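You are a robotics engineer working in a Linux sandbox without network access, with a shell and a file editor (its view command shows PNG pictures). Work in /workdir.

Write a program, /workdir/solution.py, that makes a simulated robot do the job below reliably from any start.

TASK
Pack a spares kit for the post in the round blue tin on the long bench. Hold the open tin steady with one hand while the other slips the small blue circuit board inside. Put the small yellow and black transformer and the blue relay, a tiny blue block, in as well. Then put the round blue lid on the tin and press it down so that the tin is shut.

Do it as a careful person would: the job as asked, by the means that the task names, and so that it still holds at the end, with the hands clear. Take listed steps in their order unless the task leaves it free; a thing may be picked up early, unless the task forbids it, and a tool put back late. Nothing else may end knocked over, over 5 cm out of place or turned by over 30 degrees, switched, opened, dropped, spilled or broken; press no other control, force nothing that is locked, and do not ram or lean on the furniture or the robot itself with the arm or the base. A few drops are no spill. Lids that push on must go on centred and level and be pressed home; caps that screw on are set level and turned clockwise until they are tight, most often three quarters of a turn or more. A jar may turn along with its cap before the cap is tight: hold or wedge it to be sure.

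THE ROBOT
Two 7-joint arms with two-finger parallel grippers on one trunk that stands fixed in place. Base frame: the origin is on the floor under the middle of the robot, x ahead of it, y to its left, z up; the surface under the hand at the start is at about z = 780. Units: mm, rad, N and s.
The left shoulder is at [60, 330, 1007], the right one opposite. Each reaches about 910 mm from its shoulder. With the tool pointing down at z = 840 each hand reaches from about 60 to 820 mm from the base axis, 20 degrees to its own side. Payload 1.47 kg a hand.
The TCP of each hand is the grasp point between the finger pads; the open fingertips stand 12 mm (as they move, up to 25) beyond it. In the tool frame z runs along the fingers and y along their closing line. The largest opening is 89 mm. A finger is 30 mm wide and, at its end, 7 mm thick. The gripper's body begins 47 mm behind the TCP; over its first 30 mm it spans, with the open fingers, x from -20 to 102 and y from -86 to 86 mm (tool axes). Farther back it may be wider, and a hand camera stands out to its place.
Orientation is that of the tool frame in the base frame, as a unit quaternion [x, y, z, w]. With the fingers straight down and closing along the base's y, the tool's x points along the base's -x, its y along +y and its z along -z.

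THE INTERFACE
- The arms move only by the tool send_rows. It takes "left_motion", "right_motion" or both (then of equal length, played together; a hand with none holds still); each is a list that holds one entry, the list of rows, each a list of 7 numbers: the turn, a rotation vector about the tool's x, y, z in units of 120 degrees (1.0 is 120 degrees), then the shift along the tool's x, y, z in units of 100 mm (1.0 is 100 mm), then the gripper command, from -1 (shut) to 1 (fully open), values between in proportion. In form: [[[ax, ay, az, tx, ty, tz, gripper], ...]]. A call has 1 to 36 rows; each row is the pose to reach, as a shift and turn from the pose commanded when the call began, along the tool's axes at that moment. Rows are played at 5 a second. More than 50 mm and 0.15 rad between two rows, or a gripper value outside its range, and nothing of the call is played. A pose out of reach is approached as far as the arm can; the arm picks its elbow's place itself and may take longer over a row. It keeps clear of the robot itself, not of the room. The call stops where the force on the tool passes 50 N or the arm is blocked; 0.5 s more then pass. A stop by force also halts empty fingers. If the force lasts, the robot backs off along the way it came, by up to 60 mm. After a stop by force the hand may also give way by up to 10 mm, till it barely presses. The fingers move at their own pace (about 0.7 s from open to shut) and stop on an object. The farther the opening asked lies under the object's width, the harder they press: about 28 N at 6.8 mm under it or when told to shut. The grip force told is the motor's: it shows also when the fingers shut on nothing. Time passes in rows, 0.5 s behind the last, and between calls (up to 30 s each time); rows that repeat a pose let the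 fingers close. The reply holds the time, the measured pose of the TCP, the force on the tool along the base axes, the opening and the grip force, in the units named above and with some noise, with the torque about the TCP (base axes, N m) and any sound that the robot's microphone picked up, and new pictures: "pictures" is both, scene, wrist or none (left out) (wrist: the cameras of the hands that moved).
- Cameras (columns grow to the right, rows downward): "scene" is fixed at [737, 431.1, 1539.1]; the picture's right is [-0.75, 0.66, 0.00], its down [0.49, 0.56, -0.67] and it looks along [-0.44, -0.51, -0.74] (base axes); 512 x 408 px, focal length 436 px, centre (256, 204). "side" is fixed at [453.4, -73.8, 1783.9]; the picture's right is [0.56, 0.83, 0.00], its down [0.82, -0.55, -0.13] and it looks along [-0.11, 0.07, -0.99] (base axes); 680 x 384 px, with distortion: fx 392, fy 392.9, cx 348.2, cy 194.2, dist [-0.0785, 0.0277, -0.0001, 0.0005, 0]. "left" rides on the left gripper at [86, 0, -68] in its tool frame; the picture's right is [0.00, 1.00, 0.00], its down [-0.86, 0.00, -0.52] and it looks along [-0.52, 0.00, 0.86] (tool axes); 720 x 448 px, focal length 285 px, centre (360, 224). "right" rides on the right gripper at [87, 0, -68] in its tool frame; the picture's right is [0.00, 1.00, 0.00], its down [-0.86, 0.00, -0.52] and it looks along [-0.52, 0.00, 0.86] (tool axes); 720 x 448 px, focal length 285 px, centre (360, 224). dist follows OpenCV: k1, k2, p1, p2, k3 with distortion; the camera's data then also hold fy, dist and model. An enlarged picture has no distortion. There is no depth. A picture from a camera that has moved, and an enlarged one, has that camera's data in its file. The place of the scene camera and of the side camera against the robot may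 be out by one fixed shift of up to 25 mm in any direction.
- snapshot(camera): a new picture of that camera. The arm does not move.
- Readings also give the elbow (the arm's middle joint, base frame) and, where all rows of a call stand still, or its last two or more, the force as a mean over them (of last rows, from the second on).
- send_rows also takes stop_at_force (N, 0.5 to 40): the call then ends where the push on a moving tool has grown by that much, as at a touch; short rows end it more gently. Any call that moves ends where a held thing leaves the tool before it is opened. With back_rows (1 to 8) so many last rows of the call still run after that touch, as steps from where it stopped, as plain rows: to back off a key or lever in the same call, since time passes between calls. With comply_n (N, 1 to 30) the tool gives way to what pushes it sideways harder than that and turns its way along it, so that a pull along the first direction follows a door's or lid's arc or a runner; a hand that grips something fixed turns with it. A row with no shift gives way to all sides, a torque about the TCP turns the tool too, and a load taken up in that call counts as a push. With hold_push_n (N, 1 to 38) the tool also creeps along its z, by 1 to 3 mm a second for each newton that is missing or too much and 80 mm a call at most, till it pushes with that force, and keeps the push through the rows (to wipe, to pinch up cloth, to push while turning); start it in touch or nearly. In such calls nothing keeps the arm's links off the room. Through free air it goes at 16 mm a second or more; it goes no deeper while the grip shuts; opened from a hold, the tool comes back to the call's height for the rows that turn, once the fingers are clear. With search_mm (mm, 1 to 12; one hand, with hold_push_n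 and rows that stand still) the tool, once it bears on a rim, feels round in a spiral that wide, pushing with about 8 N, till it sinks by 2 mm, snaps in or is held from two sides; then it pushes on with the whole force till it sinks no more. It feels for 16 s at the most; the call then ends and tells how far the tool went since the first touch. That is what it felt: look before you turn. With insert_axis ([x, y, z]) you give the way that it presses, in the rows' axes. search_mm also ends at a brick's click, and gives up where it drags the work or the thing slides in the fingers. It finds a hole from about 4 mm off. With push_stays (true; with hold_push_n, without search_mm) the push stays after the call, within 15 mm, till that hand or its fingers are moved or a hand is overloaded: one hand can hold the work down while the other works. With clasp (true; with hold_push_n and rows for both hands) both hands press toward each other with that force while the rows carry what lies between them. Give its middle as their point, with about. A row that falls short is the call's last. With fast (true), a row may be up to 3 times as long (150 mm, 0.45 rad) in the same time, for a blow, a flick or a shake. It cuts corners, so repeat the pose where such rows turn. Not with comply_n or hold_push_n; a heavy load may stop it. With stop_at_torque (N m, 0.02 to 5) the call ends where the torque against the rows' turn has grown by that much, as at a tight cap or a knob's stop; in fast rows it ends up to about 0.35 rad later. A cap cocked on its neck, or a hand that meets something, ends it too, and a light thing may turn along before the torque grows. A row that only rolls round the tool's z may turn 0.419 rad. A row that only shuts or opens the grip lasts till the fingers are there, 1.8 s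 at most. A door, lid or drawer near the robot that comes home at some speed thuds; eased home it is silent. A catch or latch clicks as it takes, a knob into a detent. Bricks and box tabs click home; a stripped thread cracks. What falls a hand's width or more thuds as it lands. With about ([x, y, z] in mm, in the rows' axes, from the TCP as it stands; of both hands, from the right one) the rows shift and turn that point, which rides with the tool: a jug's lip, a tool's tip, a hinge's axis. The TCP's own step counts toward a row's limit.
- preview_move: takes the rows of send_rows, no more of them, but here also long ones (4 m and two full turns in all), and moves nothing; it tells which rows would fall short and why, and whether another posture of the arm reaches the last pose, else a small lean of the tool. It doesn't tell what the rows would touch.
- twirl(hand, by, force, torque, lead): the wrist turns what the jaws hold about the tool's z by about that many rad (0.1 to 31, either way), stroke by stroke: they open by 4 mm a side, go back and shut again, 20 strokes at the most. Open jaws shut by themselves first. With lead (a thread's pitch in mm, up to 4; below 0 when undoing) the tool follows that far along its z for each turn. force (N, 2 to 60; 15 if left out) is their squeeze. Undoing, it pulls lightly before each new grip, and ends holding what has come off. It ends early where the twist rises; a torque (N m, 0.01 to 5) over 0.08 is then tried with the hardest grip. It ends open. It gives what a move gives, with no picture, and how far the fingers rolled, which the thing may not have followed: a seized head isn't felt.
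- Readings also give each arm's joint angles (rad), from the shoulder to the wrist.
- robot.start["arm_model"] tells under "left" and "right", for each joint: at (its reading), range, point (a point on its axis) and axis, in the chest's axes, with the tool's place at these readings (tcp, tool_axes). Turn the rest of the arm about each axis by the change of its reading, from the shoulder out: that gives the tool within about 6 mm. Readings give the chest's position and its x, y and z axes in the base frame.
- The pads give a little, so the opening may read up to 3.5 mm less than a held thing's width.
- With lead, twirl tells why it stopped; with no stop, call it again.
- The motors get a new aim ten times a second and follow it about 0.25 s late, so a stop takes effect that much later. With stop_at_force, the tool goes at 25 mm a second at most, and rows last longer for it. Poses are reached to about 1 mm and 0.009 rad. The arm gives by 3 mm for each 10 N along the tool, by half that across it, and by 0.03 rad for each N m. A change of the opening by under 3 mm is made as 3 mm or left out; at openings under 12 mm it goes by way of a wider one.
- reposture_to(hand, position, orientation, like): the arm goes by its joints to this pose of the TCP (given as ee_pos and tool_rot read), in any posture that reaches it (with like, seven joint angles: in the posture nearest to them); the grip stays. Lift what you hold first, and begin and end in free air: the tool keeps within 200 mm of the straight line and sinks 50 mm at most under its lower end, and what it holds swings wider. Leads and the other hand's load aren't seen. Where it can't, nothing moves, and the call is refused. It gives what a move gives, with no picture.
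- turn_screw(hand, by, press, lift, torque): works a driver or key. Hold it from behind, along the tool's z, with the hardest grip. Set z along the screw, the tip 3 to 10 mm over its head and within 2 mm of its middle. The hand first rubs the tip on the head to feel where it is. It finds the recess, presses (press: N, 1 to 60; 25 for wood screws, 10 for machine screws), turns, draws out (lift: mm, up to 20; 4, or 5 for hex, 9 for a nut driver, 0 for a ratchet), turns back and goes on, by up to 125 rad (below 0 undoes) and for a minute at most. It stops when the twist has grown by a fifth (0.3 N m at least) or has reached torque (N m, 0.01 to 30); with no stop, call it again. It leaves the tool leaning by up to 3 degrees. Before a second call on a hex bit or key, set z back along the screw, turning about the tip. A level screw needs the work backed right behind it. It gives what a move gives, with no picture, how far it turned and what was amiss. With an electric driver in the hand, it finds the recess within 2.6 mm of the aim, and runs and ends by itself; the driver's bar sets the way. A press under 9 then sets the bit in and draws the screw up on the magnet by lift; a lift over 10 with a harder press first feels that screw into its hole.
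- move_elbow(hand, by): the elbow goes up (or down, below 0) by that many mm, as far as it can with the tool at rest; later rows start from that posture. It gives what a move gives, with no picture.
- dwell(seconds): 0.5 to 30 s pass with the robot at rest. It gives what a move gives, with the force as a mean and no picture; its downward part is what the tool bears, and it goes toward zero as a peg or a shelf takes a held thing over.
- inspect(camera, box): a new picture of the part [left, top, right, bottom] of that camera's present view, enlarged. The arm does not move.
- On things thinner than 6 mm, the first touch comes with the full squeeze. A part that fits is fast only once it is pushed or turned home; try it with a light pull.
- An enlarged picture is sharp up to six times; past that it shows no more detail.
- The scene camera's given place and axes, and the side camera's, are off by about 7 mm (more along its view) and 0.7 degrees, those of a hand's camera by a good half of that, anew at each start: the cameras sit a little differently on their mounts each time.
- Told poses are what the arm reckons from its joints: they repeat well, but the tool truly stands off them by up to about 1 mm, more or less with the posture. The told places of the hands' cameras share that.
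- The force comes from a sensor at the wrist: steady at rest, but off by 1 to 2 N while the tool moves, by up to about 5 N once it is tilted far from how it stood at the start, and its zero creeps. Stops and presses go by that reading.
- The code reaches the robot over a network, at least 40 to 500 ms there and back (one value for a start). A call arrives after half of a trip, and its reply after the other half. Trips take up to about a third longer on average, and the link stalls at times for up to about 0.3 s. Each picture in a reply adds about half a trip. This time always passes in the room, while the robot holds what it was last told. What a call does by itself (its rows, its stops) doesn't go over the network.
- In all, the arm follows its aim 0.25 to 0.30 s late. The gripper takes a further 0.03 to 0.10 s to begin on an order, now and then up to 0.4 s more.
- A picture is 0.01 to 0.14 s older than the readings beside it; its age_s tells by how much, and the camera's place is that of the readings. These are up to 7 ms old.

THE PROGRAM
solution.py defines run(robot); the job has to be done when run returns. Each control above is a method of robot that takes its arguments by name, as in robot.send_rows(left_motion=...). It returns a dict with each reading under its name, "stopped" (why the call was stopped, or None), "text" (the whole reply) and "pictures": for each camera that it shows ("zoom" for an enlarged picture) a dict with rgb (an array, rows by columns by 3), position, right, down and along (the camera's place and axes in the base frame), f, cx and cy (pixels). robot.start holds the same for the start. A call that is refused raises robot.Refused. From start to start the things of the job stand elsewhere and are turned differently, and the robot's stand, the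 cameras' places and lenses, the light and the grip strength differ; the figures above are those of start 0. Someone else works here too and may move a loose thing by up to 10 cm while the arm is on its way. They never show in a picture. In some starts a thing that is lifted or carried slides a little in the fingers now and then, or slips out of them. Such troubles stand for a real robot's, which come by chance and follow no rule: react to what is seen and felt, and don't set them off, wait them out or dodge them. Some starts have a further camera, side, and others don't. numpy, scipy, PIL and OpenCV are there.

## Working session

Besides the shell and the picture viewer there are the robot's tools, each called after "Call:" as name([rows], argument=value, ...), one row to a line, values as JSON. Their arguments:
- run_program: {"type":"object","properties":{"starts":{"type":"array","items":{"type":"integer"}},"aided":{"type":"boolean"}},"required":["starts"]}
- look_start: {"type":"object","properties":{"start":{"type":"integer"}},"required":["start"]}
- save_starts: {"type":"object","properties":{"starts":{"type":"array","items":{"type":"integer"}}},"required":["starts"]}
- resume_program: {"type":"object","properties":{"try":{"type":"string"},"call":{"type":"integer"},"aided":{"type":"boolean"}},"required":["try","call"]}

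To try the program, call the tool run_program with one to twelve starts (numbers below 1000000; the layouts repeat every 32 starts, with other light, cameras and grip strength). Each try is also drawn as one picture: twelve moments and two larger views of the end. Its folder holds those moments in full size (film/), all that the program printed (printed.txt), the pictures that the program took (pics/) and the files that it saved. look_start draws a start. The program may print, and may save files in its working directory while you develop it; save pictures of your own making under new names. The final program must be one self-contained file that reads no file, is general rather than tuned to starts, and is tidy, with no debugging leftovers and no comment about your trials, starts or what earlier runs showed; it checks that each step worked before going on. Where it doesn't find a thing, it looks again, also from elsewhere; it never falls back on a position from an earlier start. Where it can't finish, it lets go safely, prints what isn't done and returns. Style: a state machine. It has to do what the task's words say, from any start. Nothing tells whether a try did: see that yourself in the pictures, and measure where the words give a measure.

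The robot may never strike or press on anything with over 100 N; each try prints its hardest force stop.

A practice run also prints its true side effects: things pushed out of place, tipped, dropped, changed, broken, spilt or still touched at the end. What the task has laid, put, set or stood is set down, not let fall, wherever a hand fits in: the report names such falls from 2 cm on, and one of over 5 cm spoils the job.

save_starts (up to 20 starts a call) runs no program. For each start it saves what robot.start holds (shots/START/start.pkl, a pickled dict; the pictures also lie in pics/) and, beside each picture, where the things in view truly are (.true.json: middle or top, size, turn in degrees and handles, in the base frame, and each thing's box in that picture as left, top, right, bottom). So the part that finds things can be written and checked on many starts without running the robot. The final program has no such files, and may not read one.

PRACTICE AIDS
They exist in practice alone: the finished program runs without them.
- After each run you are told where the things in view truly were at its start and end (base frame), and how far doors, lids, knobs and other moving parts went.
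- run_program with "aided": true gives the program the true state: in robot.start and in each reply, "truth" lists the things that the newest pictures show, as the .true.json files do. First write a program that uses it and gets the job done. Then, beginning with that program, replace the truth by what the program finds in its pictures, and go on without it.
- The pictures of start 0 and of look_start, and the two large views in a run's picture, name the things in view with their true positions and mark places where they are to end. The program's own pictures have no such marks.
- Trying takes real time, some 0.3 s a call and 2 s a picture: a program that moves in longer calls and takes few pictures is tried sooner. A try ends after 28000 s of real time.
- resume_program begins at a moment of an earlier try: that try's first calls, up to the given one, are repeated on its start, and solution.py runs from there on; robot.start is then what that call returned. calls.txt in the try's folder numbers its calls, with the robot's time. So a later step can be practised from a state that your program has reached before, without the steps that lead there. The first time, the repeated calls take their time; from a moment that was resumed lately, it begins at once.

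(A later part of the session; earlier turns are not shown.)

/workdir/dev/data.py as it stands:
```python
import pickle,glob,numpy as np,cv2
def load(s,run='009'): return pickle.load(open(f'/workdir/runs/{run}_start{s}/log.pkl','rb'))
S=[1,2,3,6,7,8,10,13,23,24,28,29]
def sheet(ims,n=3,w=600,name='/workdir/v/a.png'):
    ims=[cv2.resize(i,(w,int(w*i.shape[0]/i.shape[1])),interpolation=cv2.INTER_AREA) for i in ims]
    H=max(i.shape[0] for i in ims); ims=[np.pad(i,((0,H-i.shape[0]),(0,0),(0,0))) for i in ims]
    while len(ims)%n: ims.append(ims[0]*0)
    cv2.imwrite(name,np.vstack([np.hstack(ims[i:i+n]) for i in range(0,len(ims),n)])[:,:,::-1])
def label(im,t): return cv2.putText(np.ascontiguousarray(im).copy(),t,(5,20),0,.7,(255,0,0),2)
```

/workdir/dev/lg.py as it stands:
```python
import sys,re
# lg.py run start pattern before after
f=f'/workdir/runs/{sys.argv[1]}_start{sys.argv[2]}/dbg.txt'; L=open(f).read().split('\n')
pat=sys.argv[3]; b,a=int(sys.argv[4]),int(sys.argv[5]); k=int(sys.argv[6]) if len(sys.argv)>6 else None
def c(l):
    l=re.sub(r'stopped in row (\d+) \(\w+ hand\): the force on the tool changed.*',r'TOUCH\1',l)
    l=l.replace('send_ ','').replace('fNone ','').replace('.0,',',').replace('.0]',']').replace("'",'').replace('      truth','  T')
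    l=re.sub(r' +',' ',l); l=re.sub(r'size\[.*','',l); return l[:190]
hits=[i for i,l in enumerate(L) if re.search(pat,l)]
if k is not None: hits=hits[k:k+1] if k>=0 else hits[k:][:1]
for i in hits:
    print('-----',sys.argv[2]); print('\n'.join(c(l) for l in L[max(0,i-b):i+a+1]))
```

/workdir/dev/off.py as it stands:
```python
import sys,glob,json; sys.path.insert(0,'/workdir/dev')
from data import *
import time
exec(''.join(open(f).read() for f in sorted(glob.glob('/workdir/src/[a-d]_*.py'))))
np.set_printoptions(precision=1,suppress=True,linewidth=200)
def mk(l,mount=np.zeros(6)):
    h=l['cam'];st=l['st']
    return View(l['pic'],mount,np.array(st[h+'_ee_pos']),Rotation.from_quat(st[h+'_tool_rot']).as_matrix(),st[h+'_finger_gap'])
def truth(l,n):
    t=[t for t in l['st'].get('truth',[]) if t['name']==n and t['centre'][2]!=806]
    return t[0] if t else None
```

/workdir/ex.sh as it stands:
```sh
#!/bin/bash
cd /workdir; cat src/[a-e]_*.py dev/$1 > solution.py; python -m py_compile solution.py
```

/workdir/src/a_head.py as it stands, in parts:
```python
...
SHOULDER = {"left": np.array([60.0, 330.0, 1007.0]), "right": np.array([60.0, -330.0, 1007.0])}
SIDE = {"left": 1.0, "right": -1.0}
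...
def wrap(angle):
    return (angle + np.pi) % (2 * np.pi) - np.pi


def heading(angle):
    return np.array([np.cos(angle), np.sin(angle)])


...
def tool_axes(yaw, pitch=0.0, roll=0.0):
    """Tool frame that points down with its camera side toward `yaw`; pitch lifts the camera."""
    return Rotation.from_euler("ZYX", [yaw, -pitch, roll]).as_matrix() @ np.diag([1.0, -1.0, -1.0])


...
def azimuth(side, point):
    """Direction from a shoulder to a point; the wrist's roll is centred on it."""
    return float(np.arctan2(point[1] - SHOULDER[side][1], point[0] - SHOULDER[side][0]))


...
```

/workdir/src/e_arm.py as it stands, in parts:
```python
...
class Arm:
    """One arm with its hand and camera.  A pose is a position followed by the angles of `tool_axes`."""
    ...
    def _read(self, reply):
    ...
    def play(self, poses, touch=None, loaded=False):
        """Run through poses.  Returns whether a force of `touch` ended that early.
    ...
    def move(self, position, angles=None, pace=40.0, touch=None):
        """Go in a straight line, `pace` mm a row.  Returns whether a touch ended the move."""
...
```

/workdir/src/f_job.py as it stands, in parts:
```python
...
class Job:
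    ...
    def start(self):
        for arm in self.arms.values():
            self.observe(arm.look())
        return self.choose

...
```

```bash
cd /workdir/dev && cat > t9.py <<'E'
from off import *
import sys
run=sys.argv[1]
for s in map(int,sys.argv[2:]):
    L=load(s,run); out=[]
    for l in L:
        h=l['cam']; st=l['st']; p=np.array(st[h+'_ee_pos']); e=np.array(st[h+'_elbow'])-SHOULDER[h]
        az=azimuth(h,p); lat=SIDE[h]*(e[:2]@heading(az+np.pi/2))
        out.append(f"{h[0]}{lat:.0f}/{e[2]:.0f}")
    print(s,' '.join(out))
E
python t9.py 017 8 9 10 11 12 15 18; python - <<'E'
from off import *
L=load(10,'017')
for l in L:
    if l['cam']=='left': st=l['st']; print(l['n'],st['left_ee_pos'],np.round(st['left_joint angles'],2).tolist(),st['left_elbow'])
import pickle
st=pickle.load(open('/workdir/shots/10/start.pkl','rb')); print(st['arm_model']['left'])
E
```

```text
8 l48/288 r51/289 l-9/253 l-32/247 l-57/241 l-50/241 l-31/249 l-25/280 r-3/290 r-2/291 r-4/289 r-4/286 r-2/288 r-6/281 l198/215 r-3/289 r-9/284 l-59/146 l-75/116 l-55/147 l-49/145 l-60/115 l177/236 r-1/290 r-2/290 r-6/283 l-44/141 l-61/114 r-7/283 l222/166 r-0/290 r-0/290 r-1/297 l-86/199 l-100/165 r-1/297 l225/129 r-2/291 r-12/183 r-14/162 r-2/291 r-2/291 r-38/188 r-43/166 r-2/291 r-1/291 l131/200 l216/202 l222/168 l129/202 l211/208 l220/170 l127/204 l211/209
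9 l32/289 r44/290 l0/294 l-0/295 l-1/294 l2/291 l5/281 l-3/274 l182/231 l125/242 l92/259 l93/254 l140/225 l161/206 l122/243 r-0/292 r-0/291 r-1/292 r-1/287 r0/290 r-9/280 r-2/290 r-1/292 l124/174 l143/137 r-1/292 l175/191 r-42/213 r-51/187 r-5/290 r-5/291 r-49/265 r-69/237 r-4/291 r-4/291 l172/195 l261/142 l172/196 l158/209
10 l44/292 r45/289 l-18/261 l-38/258 l-67/248 l-60/245 l-38/254 l-33/279 r12/297 r1/298 r-7/298 r-3/297 r2/298 r-3/280 r1/298 r4/298 l162/209 l177/170 r3/298 l171/162 l150/124 l165/87 l223/134 r2/298 l144/133 l143/128 l221/118 r1/298 l150/117 l160/109 l213/95 r1/298 l220/112 r0/298 l150/111 l178/59
11 l10/295 r116/256 l9/261 l-7/260 l-21/255 l-16/253 l-4/256 l-11/281 r36/291 r6/292 r-27/291 r-12/295 r4/293 r-2/280 r1/293 r4/290 l-20/185 l-22/157 l149/257 r5/294 r5/294 r6/291 l-17/184 l-20/157 r6/291 l10/254 l1/208 l3/186 l27/296 r3/294 l28/296 r2/295 l11/217 l-12/205 l14/184 l24/296 r2/294 l24/296 r2/295
12 l35/286 r85/279 l1/291 l1/292 l1/290 l2/287 l3/289 l-10/280 r29/294 r8/296 r-13/295 r-5/297 r3/296 r-6/281 r6/296 r5/293 l-12/129 l-20/117 l114/275 r6/296 r5/296 r8/292 l-14/142 l-18/119 r8/292 l-5/288 l-37/239 l-43/215 l-3/289 l-2/290 r-6/274 r-15/251 r3/295 r2/296 l-3/289 l74/282 l-3/289 l-1/291
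15 l46/291 r97/270 l-13/273 l-20/275 l-41/268 l-35/265 l-27/268 l-26/280 r33/293 r9/294 r-17/295 r-2/297 r4/296 r-5/281 r6/296 r7/293 l-38/138 l-56/113 r7/293 l-42/267 l-78/236 l-93/208 l-43/268 l-41/269 r-38/275 r-64/249 r36/293 r33/294 l-45/267 l88/284 l-51/264 l-39/270
18 l80/274 r77/287 l-2/292 l-1/292 l-2/292 l-3/288 l-1/291 l-11/281 r11/297 r4/297 r4/297 r1/295 r4/297 r-10/281 r2/297 r9/297 l-30/225 l21/199 r9/297 l2/290 l1/267 l0/247 l79/287 r5/297 l-6/280 l-3/262 l29/296 r6/297 l11/280 l28/263 l3/297 r6/296 l30/278 l73/249 l-24/296 r7/297 l87/265 l164/204 l204/204 r7/297 l-48/276 l-105/243
1 [368.1, 131.6, 1174.7] [1.09, -0.35, -0.39, 1.76, -0.13, 1.7, -2.44] [52.9, 387.0, 1299.0]
6 [418.1, -110.8, 999.2] [1.11, 0.33, -0.27, 1.53, 0.09, 1.29, -1.98] [136.0, 208.1, 1268.0]
8 [418.7, -110.5, 1000.3] [1.33, 0.36, -0.55, 1.53, 0.2, 1.31, -0.12] [122.0, 194.0, 1265.1]
10 [418.2, -115.0, 999.3] [1.55, 0.45, -0.85, 1.51, 0.34, 1.34, 1.7] [102.2, 171.0, 1255.0]
12 [423.7, -112.9, 929.5] [1.44, 0.46, -0.67, 1.65, 0.3, 1.14, 0.76] [114.0, 170.0, 1252.2]
14 [420.5, -115.6, 970.4] [1.3, 0.39, -0.5, 1.57, 0.19, 1.23, -0.12] [124.9, 189.0, 1261.1]
16 [539.9, 120.1, 1080.2] [1.09, 0.21, -0.78, 1.52, 0.16, 1.46, 0.31] [137.9, 259.8, 1286.2]
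38 [550.8, 133.6, 920.0] [2.41, -0.75, -1.74, 1.83, -0.78, 1.27, -0.64] [248.1, 428.8, 1216.0]
44 [547.1, 127.1, 800.2] [2.52, -0.89, -1.95, 1.93, -0.97, 1.06, -0.5] [283.1, 429.2, 1177.1]
63 [424.1, -109.6, 969.4] [3.06, -0.98, -1.58, 1.53, -0.99, 1.58, 0.56] [308.1, 297.9, 1169.0]
65 [640.8, 107.4, 920.9] [2.73, -1.11, -1.69, 1.33, -1.1, 1.57, 0.1] [324.0, 389.9, 1131.1]
69 [640.4, 101.4, 819.4] [2.72, -1.23, -1.8, 1.44, -1.2, 1.4, 0.14] [336.1, 399.1, 1094.0]
82 [420.5, 150.2, 1120.0] [2.45, -1.22, -0.84, 1.74, -1.0, 2.16, -1.75] [287.9, 466.0, 1141.0]
89 [640.7, 103.5, 919.6] [2.74, -1.07, -1.75, 1.33, -1.04, 1.54, 0.11] [321.1, 383.1, 1140.0]
92 [643.5, 110.7, 831.0] [2.76, -1.04, -2.0, 1.44, -0.96, 1.28, 1.63] [322.9, 384.1, 1134.9]
99 [419.7, 149.7, 1120.1] [2.52, -1.28, -0.8, 1.73, -1.05, 2.24, -1.71] [302.0, 456.1, 1125.0]
106 [641.1, 102.8, 919.3] [2.74, -1.15, -1.66, 1.31, -1.14, 1.61, 0.13] [328.1, 386.1, 1123.9]
109 [634.5, 100.3, 831.8] [2.73, -1.14, -1.86, 1.46, -1.1, 1.36, 1.74] [330.0, 394.0, 1115.9]
115 [420.4, 150.8, 1119.2] [2.62, -1.38, -0.72, 1.71, -1.13, 2.35, -1.64] [320.1, 438.0, 1102.0]
125 [420.0, 149.9, 1119.9] [2.55, -1.31, -0.78, 1.72, -1.08, 2.27, -1.69] [307.1, 452.0, 1118.9]
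132 [642.9, 102.7, 918.9] [2.74, -1.17, -1.63, 1.31, -1.17, 1.62, 0.14] [330.0, 386.0, 1118.2]
135 [633.8, 99.8, 832.2] [2.69, -1.36, -1.61, 1.45, -1.36, 1.56, -1.35] [340.9, 408.8, 1066.2]
{'at': [1.09066, -0.34523, -0.38938, 1.7558, -0.12881, 1.70571, -2.43718], 'range': [[-3.05433, 3.05433], [-2.02458, 2.05949], [-3.05433, 3.05433], [-0.05236, 3.15905], [-3.05433, 3.05433], [-1.65806, 3.10669], [-3.05433, 3.05433]], 'point': [[60.0, 330.0, 0.0], [60.0, 330.0, 0.0], [14.2, 418.0, 275.7], [53.0, 386.6, 292.1], [310.2, 181.2, 414.4], [310.2, 181.2, 414.4], [368.0, 131.9, 317.4]], 'axis': [[0.0, 0.0, -1.0], [0.8869, 0.4619, 0.0], [0.1563, -0.3002, -0.941], [0.6555, 0.7442, -0.1285], [-0.755, 0.6418, -0.1346], [0.6478, 0.7618, -0.0012], [0.0006, 0.001, 1.0]], 'slides': [False, False, False, False, False, False, False], 'tcp': [367.9, 131.7, 167.6], 'tool_axes': [[-1.0, 0.0002, 0.0006], [0.0002, 1.0, -0.001], [-0.0006, -0.001, -1.0]]}
```

```bash
cd /workdir && cat > dev/x5.py <<'E'

np.set_printoptions(precision=2,suppress=True,linewidth=220)
def run(robot):
    a=Arm(robot,'left'); b=Arm(robot,'right'); b.move(np.array([260,-500,1080.]),[0,0,0]); last={}
    orig=a._read
    def rd(r): last.update(r); return orig(r)
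    a._read=rd
    def show(t):
        e=np.array(last['left_elbow'])-SHOULDER['left']; lat=e[:2]@heading(azimuth('left',a.position)+np.pi/2)
        print(t,'t%.0f'%last['clock'],a.position.round(),'lat%.0f'%lat,np.array(last['left_joint angles'])[[0,1,2,4]])
    def rep(p,yaw):
        p=np.array(p,float); az=azimuth('left',p); r=np.linalg.norm(p[:2]-SHOULDER['left'][:2]); j2=(r-460)/350; j4=2.0-1.3*j2
        like=[-az,j2,0,j4,0,np.pi-j2-j4,wrap(yaw-az)]
        a._read(robot.reposture_to(hand='left',position=p.tolist(),orientation=Rotation.from_matrix(tool_axes(yaw)).as_quat().tolist(),like=[float(x) for x in like]))
        a.aim=np.append(a.position,a.angles); show('rep')
    def polar(p,yaw):
        def pol(q,y): d=q[:2]-SHOULDER['left'][:2]; az=np.arctan2(d[1],d[0]); return np.array([np.linalg.norm(d),az,q[2],y-az])
        A,B=pol(a.aim,a.aim[3]),pol(np.array(p,float),yaw); B[3]=wrap(B[3]); n=int(max(abs(B[0]-A[0])/30,abs(B[1]-A[1])/0.06,abs(B[3]+B[1]-A[3]-A[1])/0.12,abs(B[2]-A[2])/25))+1
        a.play([np.array([*(SHOULDER['left'][:2]+r*heading(az)),z,az+w,0,0]) for r,az,z,w in np.linspace(A,B,n+1)[1:]]); show('pol')
    P=(270,330,1080)
    for mode in (rep,polar,lambda p,y:(a.move(np.array(p,float),[y,0,0]),show('lin'))):
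        rep(P,0)
        for p,y in (((550,130,920),-1.5),((400,-100,930),-2.4),((640,100,920),1.6),((400,200,940),-1.0),(P,0),((550,130,920),0.5)):
            mode(p,y)
    a._read(robot.move_elbow(hand='left',by=300)); show('elbow')
E
./ex.sh x5.py
```

```text
(no output)
```

Call:
run_program(starts=[1], aided=true)

```text
start 1: the program ran to its end; ended at 86 s after 27 calls; force stops 0; side effects: none; picture: runs/019_start1/film.png
truly, at the start (base frame, mm): timing board middle [617.0, 31.0, 786.0], turned 169.0 degrees; biscuit tin middle [335.0, -46.0, 822.0], turned 106.0 degrees; transformer middle [640.0, 122.0, 795.0], turned 173.0 degrees; relay middle [539.0, -128.0, 790.0], turned 33.0 degrees; yellow pot middle [400.0, -240.0, 830.0], turned 180.0 degrees; lid middle [400.0, 250.0, 797.0], turned 180.0 degrees
truly, at the end (base frame, mm): timing board middle [617.0, 31.0, 786.0], turned 169.0 degrees; biscuit tin middle [335.0, -46.0, 822.0], turned 106.0 degrees; transformer middle [640.0, 122.0, 795.0], turned 173.0 degrees; relay middle [539.0, -128.0, 790.0], turned 33.0 degrees; lid middle [400.0, 250.0, 797.0], turned 180.0 degrees; timing board middle [430.0, -710.0, 806.0], turned -85.0 degrees; yellow pot middle [400.0, -240.0, 830.0], turned 180.0 degrees; power board middle [540.0, -530.0, 813.0], turned -87.0 degrees
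rep t10 [ 270.  330. 1080.] lat-0 [ 0.   -0.93 -0.    0.  ]
rep t12 [550. 130. 920.] lat8 [ 0.26  0.24  0.14 -0.04]
rep t14 [ 401. -100.  931.] lat9 [ 0.78  0.29  0.14 -0.04]
rep t20 [640. 100. 920.] lat-6 [ 0.43  0.57 -0.07  0.04]
rep t24 [400. 200. 940.] lat2 [ 0.39 -0.33 -0.02 -0.01]
rep t25 [ 270.  330. 1080.] lat0 [-0.   -0.93  0.    0.  ]
rep t28 [550. 130. 920.] lat-7 [ 0.49  0.24 -0.11  0.02]
rep t30 [ 270.  330. 1080.] lat-0 [ 0.   -0.93  0.    0.  ]
pol t33 [549. 130. 918.] lat3 [ 0.36  0.25  0.03 -0.  ]
pol t36 [ 400. -100.  930.] lat23 [ 0.61  0.3   0.33 -0.11]
pol t44 [640. 100. 919.] lat-38 [ 0.66  0.6  -0.39  0.24]
pol t50 [400. 201. 940.] lat31 [ 0.69 -0.34 -0.31 -0.12]
pol t52 [ 270.  330. 1080.] lat67 [ 0.29 -0.94 -0.16 -0.13]
pol t56 [550. 132. 920.] lat1 [ 0.37  0.24  0.02 -0.01]
rep t59 [ 270.  330. 1080.] lat1 [ 0.   -0.92 -0.    0.  ]
lin t63 [550. 131. 921.] lat4 [ 0.33  0.24  0.06 -0.02]
lin t66 [399. -99. 928.] lat24 [ 0.59  0.31  0.35 -0.12]
lin t74 [639.  99. 920.] lat-33 [ 0.63  0.59 -0.35  0.2 ]
lin t79 [399. 200. 939.] lat21 [ 0.59 -0.34 -0.21 -0.09]
lin t81 [ 270.  329. 1080.] lat56 [ 0.25 -0.94 -0.13 -0.1 ]
lin t85 [550. 132. 919.] lat7 [ 0.28  0.24  0.12 -0.03]
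elbow t86 [550. 132. 919.] lat7 [ 0.28  0.24  0.12 -0.03]
```

```bash
cd /workdir && python dev/lg.py 017 18 SETBACK 19 0 1 | grep -v "find_part \(pot\|rel\)\|_lid" ; python dev/lg.py 017 11 SETBACK 14 0 3| grep -v "find_part \(pot\|rel\)\|_lid";  python dev/lg.py 017 13 'SETBACK it did not' 9 22 0| grep -v "find_\|trace"| sed 's/T .*(biscuit/T (biscuit/; s/(transfo.*(lid/(lid/' | head -24;  python dev/lg.py 017 16 'SETBACK it did not' 12 22 0| grep -v "find_"| sed 's/T .*(biscuit/T (biscuit/; s/(transfo.*(lid/(lid/' | head -30
```

```text
----- 18
== pick_part transformer
 82 185.5 r n13 p[ 260.3 -498.7 1079.8] a[ 0.1 -0.2 0. ] F[ 0. 0. -0.1] g88.7 
 83 189.0 l n12 p[532.2 147.7 918.8] a[ 6.7 -0.3 0.1] F[-0.3 0.2 -0.2] g88.7 
 84 189.0 snaps l n0 p[532.2 147.7 918.8] a[ 6.7 -0.3 0.1] F[-0.3 0.2 -0.2] g88.7 
 T [(timing , [394, -4, 790], -108, 0), (biscuit, [384, -31, 822], 178, 0), (transfo, [526, 147, 795], 6, 0), (relay, [519, -114, 790], 104, 0), (lid, [400, 250, 797], -180, 0)]
 find_tin [382. -32.9] r98.2 s0.32
 find_part transformer [526.3 145.7] yaw7 m0.86 s1.00 
 plan_grasp left [527.1 138.8 821.5] [276.5 0. 0. ] op50.000000000000014 w30.00000000000001 sc15.5 room32.6 awkFalse
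 85 193.6 l n13 p[527.1 138.8 920.5] a[-83.4 -0.2 0.2] F[-0.3 0.2 -0.1] g50.0 
 86 198.5 l n20 f4.0 p[526.8 138.5 821.2] a[-83.4 -0.2 0.1] F[-0.2 0.2 -0.1] g50.0 
 87 198.5 snaps l n0 p[526.8 138.5 821.2] a[-83.4 -0.2 0.1] F[-0.2 0.2 -0.1] g50.0 
 T [(timing , [394, -4, 790], -108, 0), (biscuit, [384, -31, 822], 178, 0), (transfo, [526, 147, 795], 6, 0), (relay, [519, -114, 790], 104, 0), (lid, [400, 250, 797], -180, 0)]
 find_part transformer [526.7 149.4] yaw7 m0.82 s1.00 
 88 201.0 l n3 p[526.9 138.1 821.7] a[-83.5 -0. 0. ] F[ 0.1 -0.3 0.5] g42.0 
 89 202.7 l n3 p[526.6 138.3 821.4] a[-83.5 -0. 0. ] F[-0.2 0.3 0. ] g50.3 
!! SETBACK the fingers did not close on it
----- 11
 plan_grasp left [652. 89.4 821.5] [387.5 0. 0. ] op50.000000000000014 w30.00000000000001 sc15.6 room99.0 awkFalse
122 276.7 l n12 p[652.4 89.7 919.5] a[27.5 -0.1 -0.1] F[-0.1 -0.3 0.3] g88.8 
123 276.7 snaps l n0 p[652.4 89.7 919.5] a[27.5 -0.1 -0.1] F[-0.1 -0.3 0.3] g88.8 
 T [(timing , [395, -124, 790], -116, 0), (biscuit, [383, -151, 822], -116, 0), (transfo, [642, 89, 795], 116, 0), (relay, [574, -165, 790], 124, 0), (lid, [400, 150, 797], 180, 0)]
 find_part transformer [643.1 88. ] yaw116 m0.82 s1.00 
 plan_grasp left [646.2 81.7 816.4] [296. 0. 0.] op54.00000000000001 w34.00000000000001 sc15.6 room99.0 awkFalse
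124 281.2 l n13 p[646.4 81.7 918.9] a[-63.8 -0.3 0.2] F[ 0. -0.3 0.8] g54.1 
125 286.1 l n20 f4.0 p[646.2 81.7 820.7] a[-63.9 -0.3 0.1] F[-0.4 0.1 0.3] g54.1 
126 287.3 l n1 f4.0 p[646.1 82.1 816. ] a[-63.9 0.1 0.1] F[-0.1 0.4 0.1] g54.1 
127 287.3 snaps l n0 p[646.1 82.1 816. ] a[-63.9 0.1 0.1] F[-0.1 0.4 0.1] g54.1 
 T [(timing , [395, -124, 790], -116, 0), (biscuit, [383, -151, 822], -116, 0), (transfo, [669, 146, 795], 121, 0), (relay, [574, -165, 790], 124, 0), (lid, [400, 150, 797], 180, 0)]
128 289.9 l n3 p[646.1 81.9 816.3] a[-63.9 0.3 0. ] F[-0.1 -0.1 0.2] g22.7 
129 291.8 l n3 p[646.2 81.9 816.3] a[-63.9 0.3 0. ] F[ 0. -0.2 0.3] g54.1 
!! SETBACK the fingers did not close on it
----- 13
124 259.0 l n10 p[357.9 -42.2 952. ] a[-51.4 0.1 0.2] F[-0.3 0.2 -1.3] g21.3 
125 259.0 snaps l n0 p[357.9 -42.2 952. ] a[-51.4 0.1 0.2] F[-0.3 0.2 -1.3] g21.3 
 T (biscuit, [357, -43, 822], 150, 0), (lid, [359, -43, 922], 179, 0)]
126 261.0 l n5 f4.0 p[348. -51.2 934.3] a[-51.1 0.3 6.2] F[ 0. 0.3 -1.1] g21.3 
127 263.3 l n8 f4.0 p[347.9 -50.6 914.2] a[-51.1 0.3 6.2] F[ 0.1 0.3 -1.3] g21.3 
128 265.2 l n6 f10.0 p[357.5 -43.1 915. ] a[-51.1 0.3 6.2] F[-1.2 0.1 -1.5] g21.3 
129 267.6 l n8 f10.0 p[360.7 -40. 903.7] a[-51.3 0.4 0.7] F[0. 0. 1.4] g21.3 
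130 269.4 l n12 f4.0 p[360. -40.5 900.1] a[-51.3 0.4 0.6] F[ 0.3 -0.9 -1.5] g21.3 snap TOUCH6
!! SETBACK it did not go over the rim
== recover lid
131 270.7 l n3 p[361.2 -40.2 952.7] a[-51.3 0.3 -0. ] F[ 0.4 0.4 -1.5] g21.3 pop 
132 273.5 l n10 p[402.3 252.9 952.3] a[-51.4 -0.4 -0. ] F[-0.1 0.3 -1.1] g21.3 
133 278.2 l n20 f4.0 p[401.4 252.6 854.5] a[-51.4 0. -0.1] F[ 0.1 0.4 -1.1] g21.3 
134 279.7 l n4 f4.0 p[402.1 252.4 835.4] a[-51.4 0. -0.1] F[-0.2 -0.2 -1.2] g21.3 
135 282.0 l n13 f3.0 p[402. 252.6 829. ] a[-51.5 0.1 0. ] F[ 0.2 -0.1 -0.2] g21.3 TOUCH8
136 283.5 l n3 p[402.1 252.6 829. ] a[-51.5 0.1 0. ] F[-0.3 0.2 0. ] g30.0 
137 285.3 l n5 p[401.6 252.5 920.1] a[-51.5 0.1 0. ] F[ 0.1 -0.2 -0.2] g30.0 
138 287.8 l n9 p[ 259.3 500.3 1080.1] a[ 0.3 -0.1 -0.1] F[ 0. -0.1 -0.6] g88.9 
139 292.5 l n20 p[ 393.6 207.6 1113.3] a[-148.6 0.1 -0.1] F[0.3 0.3 0.1] g88.9 
140 294.0 l n4 p[ 420.5 150.3 1120.2] a[-178.7 0.2 0.2] F[ 0.4 0.2 -0.3] g88.9 
141 294.0 snaps l n0 p[ 420.5 150.3 1120.2] a[-178.7 0.2 0.2] F[ 0.4 0.2 -0.3] g88.9 
 T (biscuit, [361, -41, 822], 150, 0), (lid, [402, 252, 797], 179, 0)]
== choose lid
----- 16
112 237.9 l n3 p[348.5 200.6 827.1] a[-56.5 -0.1 -0.1] F[ 0. 0.3 -0.6] g21.1 
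== fit_lid lid
113 240.1 l n7 p[347.7 200.9 952.1] a[-56.5 -0.1 -0.1] F[ 0.2 0.5 -1.6] g21.1 
114 242.7 l n9 p[309.4 -45. 950.7] a[-56.3 -0.1 0.5] F[ 0.4 0.8 -1.6] g21.1 
115 242.7 snaps l n0 p[309.4 -45. 950.7] a[-56.3 -0.1 0.5] F[ 0.4 0.8 -1.6] g21.1 
 T (biscuit, [311, -45, 822], 176, 0), (lid, [310, -46, 921], -180, 0)]
 trace_lid [308.1 -44.5 906.3] [-0.006 0.001 1. ] 0.6277777777777778
116 245.1 l n5 f4.0 p[301. -52.4 933. ] a[-56.1 -0.2 6.4] F[ 0.2 0.6 -1.3] g21.1 
117 247.5 l n8 f4.0 p[301. -51.9 913. ] a[-56.1 -0.2 6.3] F[-0.1 0.2 -1.5] g21.1 
118 249.5 l n6 f10.0 p[310.2 -45.4 913.6] a[-56.1 -0.2 6.3] F[-0.8 -0.2 -1.2] g21.1 
119 252.0 l n8 f10.0 p[314.4 -43.4 901.5] a[-56.3 -0.5 0.1] F[ 0.1 1.7 -1.5] g21.1 
120 254.0 l n12 f4.0 p[314.8 -43.5 899.1] a[-56.5 -0.3 -0. ] F[-0.1 1.2 0.4] g21.1 TOUCH6
!! SETBACK it did not go over the rim
== recover lid
121 255.4 l n3 p[314. -42.9 951.9] a[-56.3 -0.4 0. ] F[ 0.5 0.5 -2.2] g21.1 
122 258.0 l n9 p[348.2 200.1 952.7] a[-56.3 -0.4 0. ] F[ 0.3 0.6 -1.9] g21.1 
123 262.9 l n20 f4.0 p[348.1 200.3 855.2] a[-56.5 -0. 0. ] F[ 0.3 0.6 -1.6] g21.1 
124 264.5 l n4 f4.0 p[348.4 200.6 835. ] a[-56.5 0.1 -0.1] F[ 0.4 0.3 -1.7] g21.1 
125 267.3 l n13 f3.0 p[348.8 200.3 826.9] a[-56.5 0.1 0.1] F[ 0.7 0.7 -0.2] g21.1 TOUCH10
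126 268.9 l n3 p[348.8 200.4 826.9] a[-56.5 0.1 0.1] F[ 0.5 0.7 -0.3] g29.9 
127 270.7 l n5 p[348.5 200.3 919.7] a[-56.5 0.1 0.1] F[ 0.3 0.3 -0.6] g29.9 
128 273.3 l n9 p[ 259.2 499.3 1080.7] a[0.2 0.1 0.2] F[-0.3 0.6 -0.8] g88.4 
129 278.1 l n20 p[ 393.3 207.7 1114.2] a[-149. -0.3 -0.2] F[ 0.3 1. -0.3] g88.4 
130 279.8 l n4 p[ 419.8 148.9 1120. ] a[-178.4 0.1 -0.2] F[0.1 0.7 0.2] g88.4 
131 279.8 snaps l n0 p[ 419.8 148.9 1120. ] a[-178.4 0.1 -0.2] F[0.1 0.7 0.2] g88.4 
 T (biscuit, [315, -44, 822], 176, 0), (lid, [349, 199, 797], -180, 0)]
 trace_lid [349.6 199.6 780. ] [0. 0. 1.] 0.6833333333333333
== choose lid
== pick_lid lid
```

```bash
cd /workdir && ls && cat mk.sh && wc -l src/*.py && cat src/a_head.py src/b_view.py
```

```text
__pycache__
dev
ex.sh
mk.sh
mont.py
pics
runs
shots
solution.py
src
start0
tab.py
v
#!/bin/bash
cd /workdir
if [ "$1" = final ]; then cat src/*.py > solution.py; else cat src/*.py dev/hook.py > solution.py; fi
python -m py_compile solution.py && wc -l solution.py; python -m pyflakes solution.py 2>/dev/null
   93 src/a_head.py
  262 src/b_view.py
  131 src/c_parts.py
  179 src/d_plan.py
  123 src/e_arm.py
  484 src/f_job.py
 1272 total
"""Pack a spares kit into the round blue tin and shut it.

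A state machine drives the job: survey the bench, calibrate both hand cameras on
the tin's rim, then for each part look, pick and set down (the board with the
other hand holding the tin's wall), check the contents, hook the lid on and
press it home.  Units are mm, rad and N, in the robot's base frame.
"""
import re
from dataclasses import dataclass, replace
from functools import cache
from itertools import product

import cv2
import numpy as np
from scipy.ndimage import gaussian_filter1d, map_coordinates
from scipy.optimize import least_squares
from scipy.signal import fftconvolve
from scipy.spatial.transform import Rotation

# ---------------------------------------------------------------- dimensions

BENCH = 780.0
TIN_RADIUS, TIN_INNER, RIM, TIN_FLOOR = 98.0, 93.0, BENCH + 85.0, BENCH + 4.0
RIM_LINE = 97.5                 # radius of the bright line on top of the wall
WALL_RADIUS = (TIN_RADIUS + TIN_INNER) / 2
LID_RADIUS, LID_EDGE, LID_TOP, KNOB_TOP = 101.0, 13.0, 19.0, 34.0
KNOB_WIDTH = 22.0
LID_SEAT = RIM - 14.5           # height of the skirt's lower edge on the shut tin
PART_SIZE = {"board": (100.0, 60.0, 12.0), "transformer": (42.0, 34.0, 30.0),
             "relay": (28.0, 16.0, 20.0), "pot": (76.0, 76.0, 100.0)}

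SHOULDER = {"left": np.array([60.0, 330.0, 1007.0]), "right": np.array([60.0, -330.0, 1007.0])}
SIDE = {"left": 1.0, "right": -1.0}
OTHER = {"left": "right", "right": "left"}
OPEN, RELEASE = 89.0, 9.0        # the widest opening, and how much the fingers open to let go
UP = np.array([0.0, 0.0, 1.0])


# ------------------------------------------------------------------ geometry

def wrap(angle):
    return (angle + np.pi) % (2 * np.pi) - np.pi


def heading(angle):
    return np.array([np.cos(angle), np.sin(angle)])


def at(xy, z):
    return np.array([xy[0], xy[1], z], float)


def turn(rotvec):
    return Rotation.from_rotvec(rotvec).as_matrix()


def tool_axes(yaw, pitch=0.0, roll=0.0):
    """Tool frame that points down with its camera side toward `yaw`; pitch lifts the camera."""
    return Rotation.from_euler("ZYX", [yaw, -pitch, roll]).as_matrix() @ np.diag([1.0, -1.0, -1.0])


def tool_angles(axes):
    yaw, pitch, roll = Rotation.from_matrix(axes @ np.diag([1.0, -1.0, -1.0])).as_euler("ZYX")
    return np.array([yaw, -pitch, roll])


def azimuth(side, point):
    """Direction from a shoulder to a point; the wrist's roll is centred on it."""
    return float(np.arctan2(point[1] - SHOULDER[side][1], point[0] - SHOULDER[side][0]))


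def tip_length(gap):
    """How far the fingertips stand beyond the TCP at this opening."""
    return float(np.sqrt(55.0 ** 2 - (gap / 2 - 9.0) ** 2) - 30.0)


def hand_boxes(gap):
    """The hand as boxes (x, y, z ranges) in the tool frame: fingers and links, then the rest."""
    half, tip = gap / 2, tip_length(gap)
    fingers = [((-15, 15), (half, half + 7), (tip - 8, tip)),
               ((-16, 16), (half, half + 13), (tip - 45, tip - 8)),
               ((-13, 13), (half, half + 32), (tip - 90, tip - 45)),
               ((-5, 5), (half, 58 + gap / 3), (tip - 95, tip - 60))]
    fingers += [(x, (-y[1], -y[0]), z) for x, y, z in fingers]
    body = [((-21, 21), (-46, 46), (-62, -46)), ((-27, 27), (-52, 52), (-90, -62)),
            ((-38, 38), (-54, 54), (-200, -90)), ((-57, -30), (-16, 16), (-126, -78)),
            ((76, 108), (-18, 18), (-102, -63)), ((38, 80), (-8, 8), (-130, -88))]
    return fingers, body


def box_corners(box):
    return np.array([[x, y, z] for x in box[0] for y in box[1] for z in box[2]], float)


# -------------------------------------------------------------------- vision

class View:
    """One picture of a hand camera, with that camera's mount correction applied."""

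    def __init__(self, picture, mount, tool_position, tool_rotation, gap):
        self.rgb = np.asarray(picture["rgb"], np.float32)
        self.f, self.centre = float(picture["f"]), np.array([picture["cx"], picture["cy"]]) - 0.5
        if picture.get("dist") is not None:
            lens = np.array([[self.f, 0, self.centre[0]], [0, picture.get("fy", self.f), self.centre[1]], [0, 0, 1]])
            plain = np.array([[self.f, 0, self.centre[0]], [0, self.f, self.centre[1]], [0, 0, 1]])
            self.rgb = cv2.undistort(self.rgb, lens, np.asarray(picture["dist"], float), None, plain)
        self.told_position = np.asarray(picture["position"], float)
        self.told_axes = np.column_stack([picture["right"], picture["down"], picture["along"]])
        self.tool_position, self.tool_rotation = tool_position, tool_rotation
        self.correct(mount)
        self.clear = self._clear_of_fingers(gap, 7.0 if not np.any(mount) else 2.5)
        self.blue, self.vivid_blue, self.yellow, self.light = self._colours()

    def correct(self, mount):
        self.position = self.told_position + self.told_axes @ mount[:3]
        self.axes = self.told_axes @ turn(mount[3:])

    def project(self, points):
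        local = (np.asarray(points) - self.position) @ self.axes
        depth = np.maximum(local[..., 2:], 1e-3)
        return local[..., :2] / depth * self.f + self.centre

    def rays(self, pixels):
        flat = (np.asarray(pixels, float) - self.centre) / self.f
        return np.concatenate([flat, np.ones(flat.shape[:-1] + (1,))], -1) @ self.axes.T

    def on_plane(self, pixels, z):
        """Where the rays through these pixels meet a level plane, as x and y."""
        rays = self.rays(pixels)
        return self.position[:2] + rays[..., :2] * (z - self.position[2]) / np.minimum(rays[..., 2:], -1e-3)

    def sample(self, image, pixels):
        return map_coordinates(image, [pixels[..., 1], pixels[..., 0]], order=1, cval=0.0)

    def sees(self, points):
        return self.sample(self.clear, self.project(points)) > 0.99

    def plan(self, images, z, corner, shape, step):
        """The images as seen from straight above on a level plane; rows run along x."""
        x, y = np.meshgrid(corner[0] + step * np.arange(shape[0]), corner[1] + step * np.arange(shape[1]),
                           indexing="ij")
        pixels = np.clip(self.project(np.stack([x, y, np.full_like(x, z)], -1)), -10, 2000).astype(np.float32)
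        return [cv2.remap(image, pixels[..., 0], pixels[..., 1], cv2.INTER_LINEAR) for image in images]

    def _clear_of_fingers(self, gap, margin):
        clear = np.ones(self.rgb.shape[:2], np.float32)
        for box in hand_boxes(gap)[0] + [((-27, 27), (-52, 52), (-60, -46))]:
            corners = box_corners([(low - margin, high + margin) for low, high in box])
            pixels = np.clip(self.project(corners @ self.tool_rotation.T + self.tool_position), -3000, 3000)
            cv2.fillConvexPoly(clear, cv2.convexHull(pixels.astype(np.int32)), 0.0)
        clear[[0, 1, -2, -1], :] = 0.0
        clear[:, [0, 1, -2, -1]] = 0.0
        return clear

    def _colours(self):
        """Blueness (also with shadows played down), yellowness and brightness, against the bench's grey."""
        smooth = cv2.GaussianBlur(self.rgb, (0, 0), 0.7)
        pixels = smooth[::4, ::4][self.clear[::4, ::4] > 0]
        greys = pixels[(np.ptp(pixels, axis=1) < 0.42 * pixels.max(1)) & (pixels.max(1) > 25) & (pixels.max(1) < 240)]
        cast = np.median(greys / greys.mean(1, keepdims=True), 0) if len(greys) > 200 else np.ones(3)
        red, green, blue = np.moveaxis(smooth / np.clip(cast, 0.85, 1.15).astype(np.float32), -1, 0)
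        return ((blue - red) / (blue + red + 25), (blue - red) / (blue + red + 250),
                (np.minimum(red, green) - blue) / (green + blue + 40), self.rgb.mean(-1))


@dataclass
class Circle:
    xy: np.ndarray
    radius: float
    support: float              # the share of the whole outline that was seen and fits
    pixels: np.ndarray


SEARCH_CORNER, SEARCH_SHAPE, SEARCH_STEP = (30.0, -660.0), (300, 440), 3.0


def disc(radius, step):
    span = np.arange(-int(radius / step) - 2, int(radius / step) + 3) * step
    return np.meshgrid(span, span, indexing="ij")


def best_cell(score):
    cell = np.unravel_index(np.argmax(score), score.shape)
    return np.array(SEARCH_CORNER) + SEARCH_STEP * np.array(cell), float(score[cell])


def outline_peaks(view, outline, reach, response):
    """For each point of a closed outline in the picture, the strongest response across it."""
    tangent = np.roll(outline, -1, 0) - np.roll(outline, 1, 0)
    tangent /= np.linalg.norm(tangent, axis=1, keepdims=True) + 1e-9
    normal = tangent[:, ::-1] * [1, -1]
    normal *= np.sign(np.median(np.sum(normal * (outline - np.median(outline, 0)), 1)))
    offsets = np.arange(-reach - 4, reach + 4.01, 0.25)
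    lines = outline[:, None] + offsets[None, :, None] * normal[:, None]
    strength = response([lines + shift * tangent[:, None] for shift in (-1.5, -0.5, 0.5, 1.5)])[:, 16:-16]
    peak = np.argmax(strength, 1)
    index = np.arange(len(outline))
    found = lines[index, peak + 16]
    usable = (peak > 0) & (peak < strength.shape[1] - 1) & (view.sample(view.clear, found) > 0.99)
    return found, strength[index, peak] * usable


def ring(xy, radius, z, count=180):
    angles = np.linspace(0, 2 * np.pi, count, endpoint=False)
    return np.column_stack([xy[0] + radius * np.cos(angles), xy[1] + radius * np.sin(angles), np.full(count, z)])


def consensus_circle(points, radius, slack, tolerance):
    """The circle of about this radius that most of the points lie on."""
    trios = points[np.random.default_rng(0).integers(len(points), size=(300, 3))]
    matrix = np.concatenate([2 * trios, np.ones((len(trios), 3, 1))], -1)
    keep = np.abs(np.linalg.det(matrix)) > 1000
    solved = np.linalg.solve(matrix[keep], np.sum(trios[keep] ** 2, -1)[..., None])[..., 0]
    radii = np.sqrt(np.maximum(solved[:, 2] + np.sum(solved[:, :2] ** 2, 1), 0))
    misses = np.abs(np.linalg.norm(points - solved[:, None, :2], axis=-1) - radii[:, None])
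    votes = np.sum(misses < tolerance, 1) * (np.abs(radii - radius) < slack)
    if not len(votes) or votes.max() < 20:
        return None
    best = np.argmax(votes)
    return np.array([*solved[best, :2], radii[best]])


def trace_rim(view, guess):
    """Fit the thin bright line on top of the tin's wall, starting from a rough centre."""
    def ridge(lines):
        level = gaussian_filter1d(np.mean([view.sample(view.light, line) for line in lines], 0), 1.5, axis=1)
        inner, outer = np.roll(level, 10, 1), np.roll(level, -10, 1)
        return np.where(level > np.maximum(inner, outer), level - (inner + outer) / 2, 0.0)

    scale = (view.position[2] - RIM) / view.f
    circle = np.array([*guess, RIM_LINE])
    for reach in (round(9 / scale), 2.5):
        pixels, strength = outline_peaks(view, view.project(ring(circle, circle[2], RIM)), reach, ridge)
        pixels = pixels[strength > 10]
        if len(pixels) < 30:
            return None
        points = view.on_plane(pixels, RIM)
        circle = consensus_circle(points, RIM_LINE, 9.0, 1.2 * scale)
        if circle is None:
            return None
        fit = least_squares(lambda c: np.linalg.norm(points - c[:2], axis=1) - c[2], circle,
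                            loss="cauchy", f_scale=0.5 * scale)
        circle, good = fit.x, np.abs(fit.fun) < 1.2 * scale
    return Circle(circle[:2], circle[2], good.sum() / 180, pixels[good])


def find_tin(view):
    """The open tin: a ring of the rim's size at the rim's height whose inside is not blue."""
    smooth = cv2.GaussianBlur(view.light, (0, 0), 0.8)
    ridges = np.clip((smooth - cv2.medianBlur(smooth, 5)) / 6, 0, 1) * view.clear
    light, ridges, blue, clear = view.plan([smooth, cv2.dilate(ridges, np.ones((2, 2))), view.blue, view.clear],
                                           RIM, SEARCH_CORNER, SEARCH_SHAPE, SEARCH_STEP)
    slope = cv2.Sobel(light, cv2.CV_32F, 0, 1) + 1j * cv2.Sobel(light, cv2.CV_32F, 1, 0)
    edges = slope ** 2 / (np.abs(slope) ** 2 + 40 ** 2) * cv2.erode(clear, np.ones((3, 3)))
    x, y = disc(RIM_LINE + 6, SEARCH_STEP)
    band = np.exp(-0.5 * ((np.hypot(x, y) - RIM_LINE) / 2.5) ** 2)
    band /= band.sum()
    inside = np.hypot(x, y) < RIM_LINE - 8
    score = (fftconvolve(edges, band * np.exp(-2j * np.arctan2(y, x)), "same").real + fftconvolve(ridges, band, "same")
             - fftconvolve((blue > 0.25) * 1.0, inside / inside.sum(), "same"))
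    circle = trace_rim(view, best_cell(score)[0])
    return circle if circle and circle.support > 0.3 else None


def find_held_tin(view, guess):
    """The tin's middle as the hand that pinches its wall sees it: the pinch may swing the tin round itself."""
    pinch = view.tool_position[:2]
    inward, facing = (np.arctan2(*way[::-1]) for way in (guess - pinch, view.position[:2] - guess))
    middles = pinch + WALL_RADIUS * heading(inward + np.radians(np.arange(-12, 12.1, 0.25))).T
    spokes = heading(facing + np.radians(np.linspace(-15, 25, 40))).T

    def blue(radius):
        points = middles[:, None] + radius * spokes
        return view.sample(view.blue, view.project(np.dstack([points, np.full(points.shape[:2], RIM)]))).mean(1)

    step = blue(RIM_LINE + 1.0) - blue(RIM_LINE - 1.0)
    return middles[np.argmax(step)] if step.max() > 0.05 else None


def blue_edge(view):
    def response(lines):
        level = np.mean([view.sample(view.blue, line) for line in lines], 0)
        return -gaussian_filter1d(level, 3.0, axis=1, order=1) * 4
    return response


def lid_miss(view, pixels, centre, axis):
    """How far outside the lid's skirt the rays through these pixels pass."""
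    rays, start = view.rays(pixels), view.position - centre
    rise, height = rays @ axis, start @ axis
    across, offset = rays - rise[:, None] * axis, start - height * axis
    nearest = -(across @ offset) / np.maximum(np.sum(across ** 2, 1), 1e-9)
    nearest = np.clip(nearest, (LID_EDGE - height) / rise, -height / rise)
    return np.linalg.norm(offset + nearest[:, None] * across, axis=1) - LID_RADIUS


def lid_outline(view, centre, axis):
    """The lid's silhouette in the picture: the skirt's lower edge near by, its shoulder elsewhere."""
    frame = Rotation.align_vectors([axis], [UP])[0].as_matrix()
    spokes = ring((0, 0), 1.0, 0.0) @ frame.T
    facing = spokes @ (view.position - centre) > LID_RADIUS
    return view.project(centre + LID_RADIUS * spokes + np.where(facing, 0.0, LID_EDGE)[:, None] * axis)


def trace_lid(view, centre, free):
    """Fit the lid's outline.  It lies level at the given height, or is `free` to sit any way.

    Returns the middle of the skirt's lower edge, the lid's axis and the share of the outline that fits.
    """
    def unpack(p):
        return (centre + p[:3], turn([p[3] / LID_RADIUS, p[4] / LID_RADIUS, 0]) @ UP) if free \
            else (centre + at(p, 0), UP)

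    scale = (view.position[2] - centre[2] - LID_EDGE) / view.f
    state = np.zeros(5 if free else 2)
    for reach, softness in ((round(14 / scale), 3.0), (round(5 / scale), 1.0), (3.0, 0.6)):
        pixels, strength = outline_peaks(view, lid_outline(view, *unpack(state)), reach, blue_edge(view))
        pixels = pixels[strength > 0.02]
        if len(pixels) < 30:
            return None
        fit = least_squares(lambda p: np.append(lid_miss(view, pixels, *unpack(p)), 0.02 * p), state,
                            loss="cauchy", f_scale=softness * max(scale, 0.6))
        state = fit.x
    return *unpack(state), np.sum(np.abs(fit.fun[:len(pixels)]) < 2.0 * max(scale, 0.6)) / 180


def find_lid(view, foot=BENCH):
    """The lid lying level with its skirt at this height: a blue disc with little blue round it."""
    blue, clear = view.plan([np.clip((view.blue - 0.06) / 0.1, 0, 1), view.clear], foot + LID_EDGE / 2,
                            SEARCH_CORNER, SEARCH_SHAPE, SEARCH_STEP)
    x, y = disc(LID_RADIUS + 25, SEARCH_STEP)
    inside, around = np.hypot(x, y) < LID_RADIUS, np.abs(np.hypot(x, y) - LID_RADIUS - 14) < 10
    score = (fftconvolve((2 * blue - 1) * clear, inside / inside.sum(), "same")
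             - fftconvolve(blue * clear, around / around.sum(), "same"))
    xy, fill = best_cell(score)
    traced = trace_lid(view, at(xy, foot), False) if fill > 0.4 else None
    return Circle(traced[0][:2], LID_RADIUS, traced[2], None) if traced and traced[2] > 0.35 else None


def solve_mount(views, rims):
    """The camera's shift and turn on its mount that make all these views of the rim agree."""
    spread = np.array([6.0, 6.0, 6.0, 0.01, 0.01, 0.01])

    def misses(p):
        out = [0.3 * p[:6]]
        for view, rim in zip(views, rims):
            view.correct(p[:6] * spread)
            radial = np.linalg.norm(view.on_plane(rim.pixels, RIM) - p[6:], axis=1) - RIM_LINE
            out.append(radial * 0.15)
        return np.concatenate(out)

    fit = least_squares(misses, [0] * 6 + list(np.mean([rim.xy for rim in rims], 0)))
    mount = fit.x[:6] * spread
    return mount, fit.x[6:], float(np.sqrt(np.mean(misses(fit.x)[6:] ** 2)) / 0.15)
```

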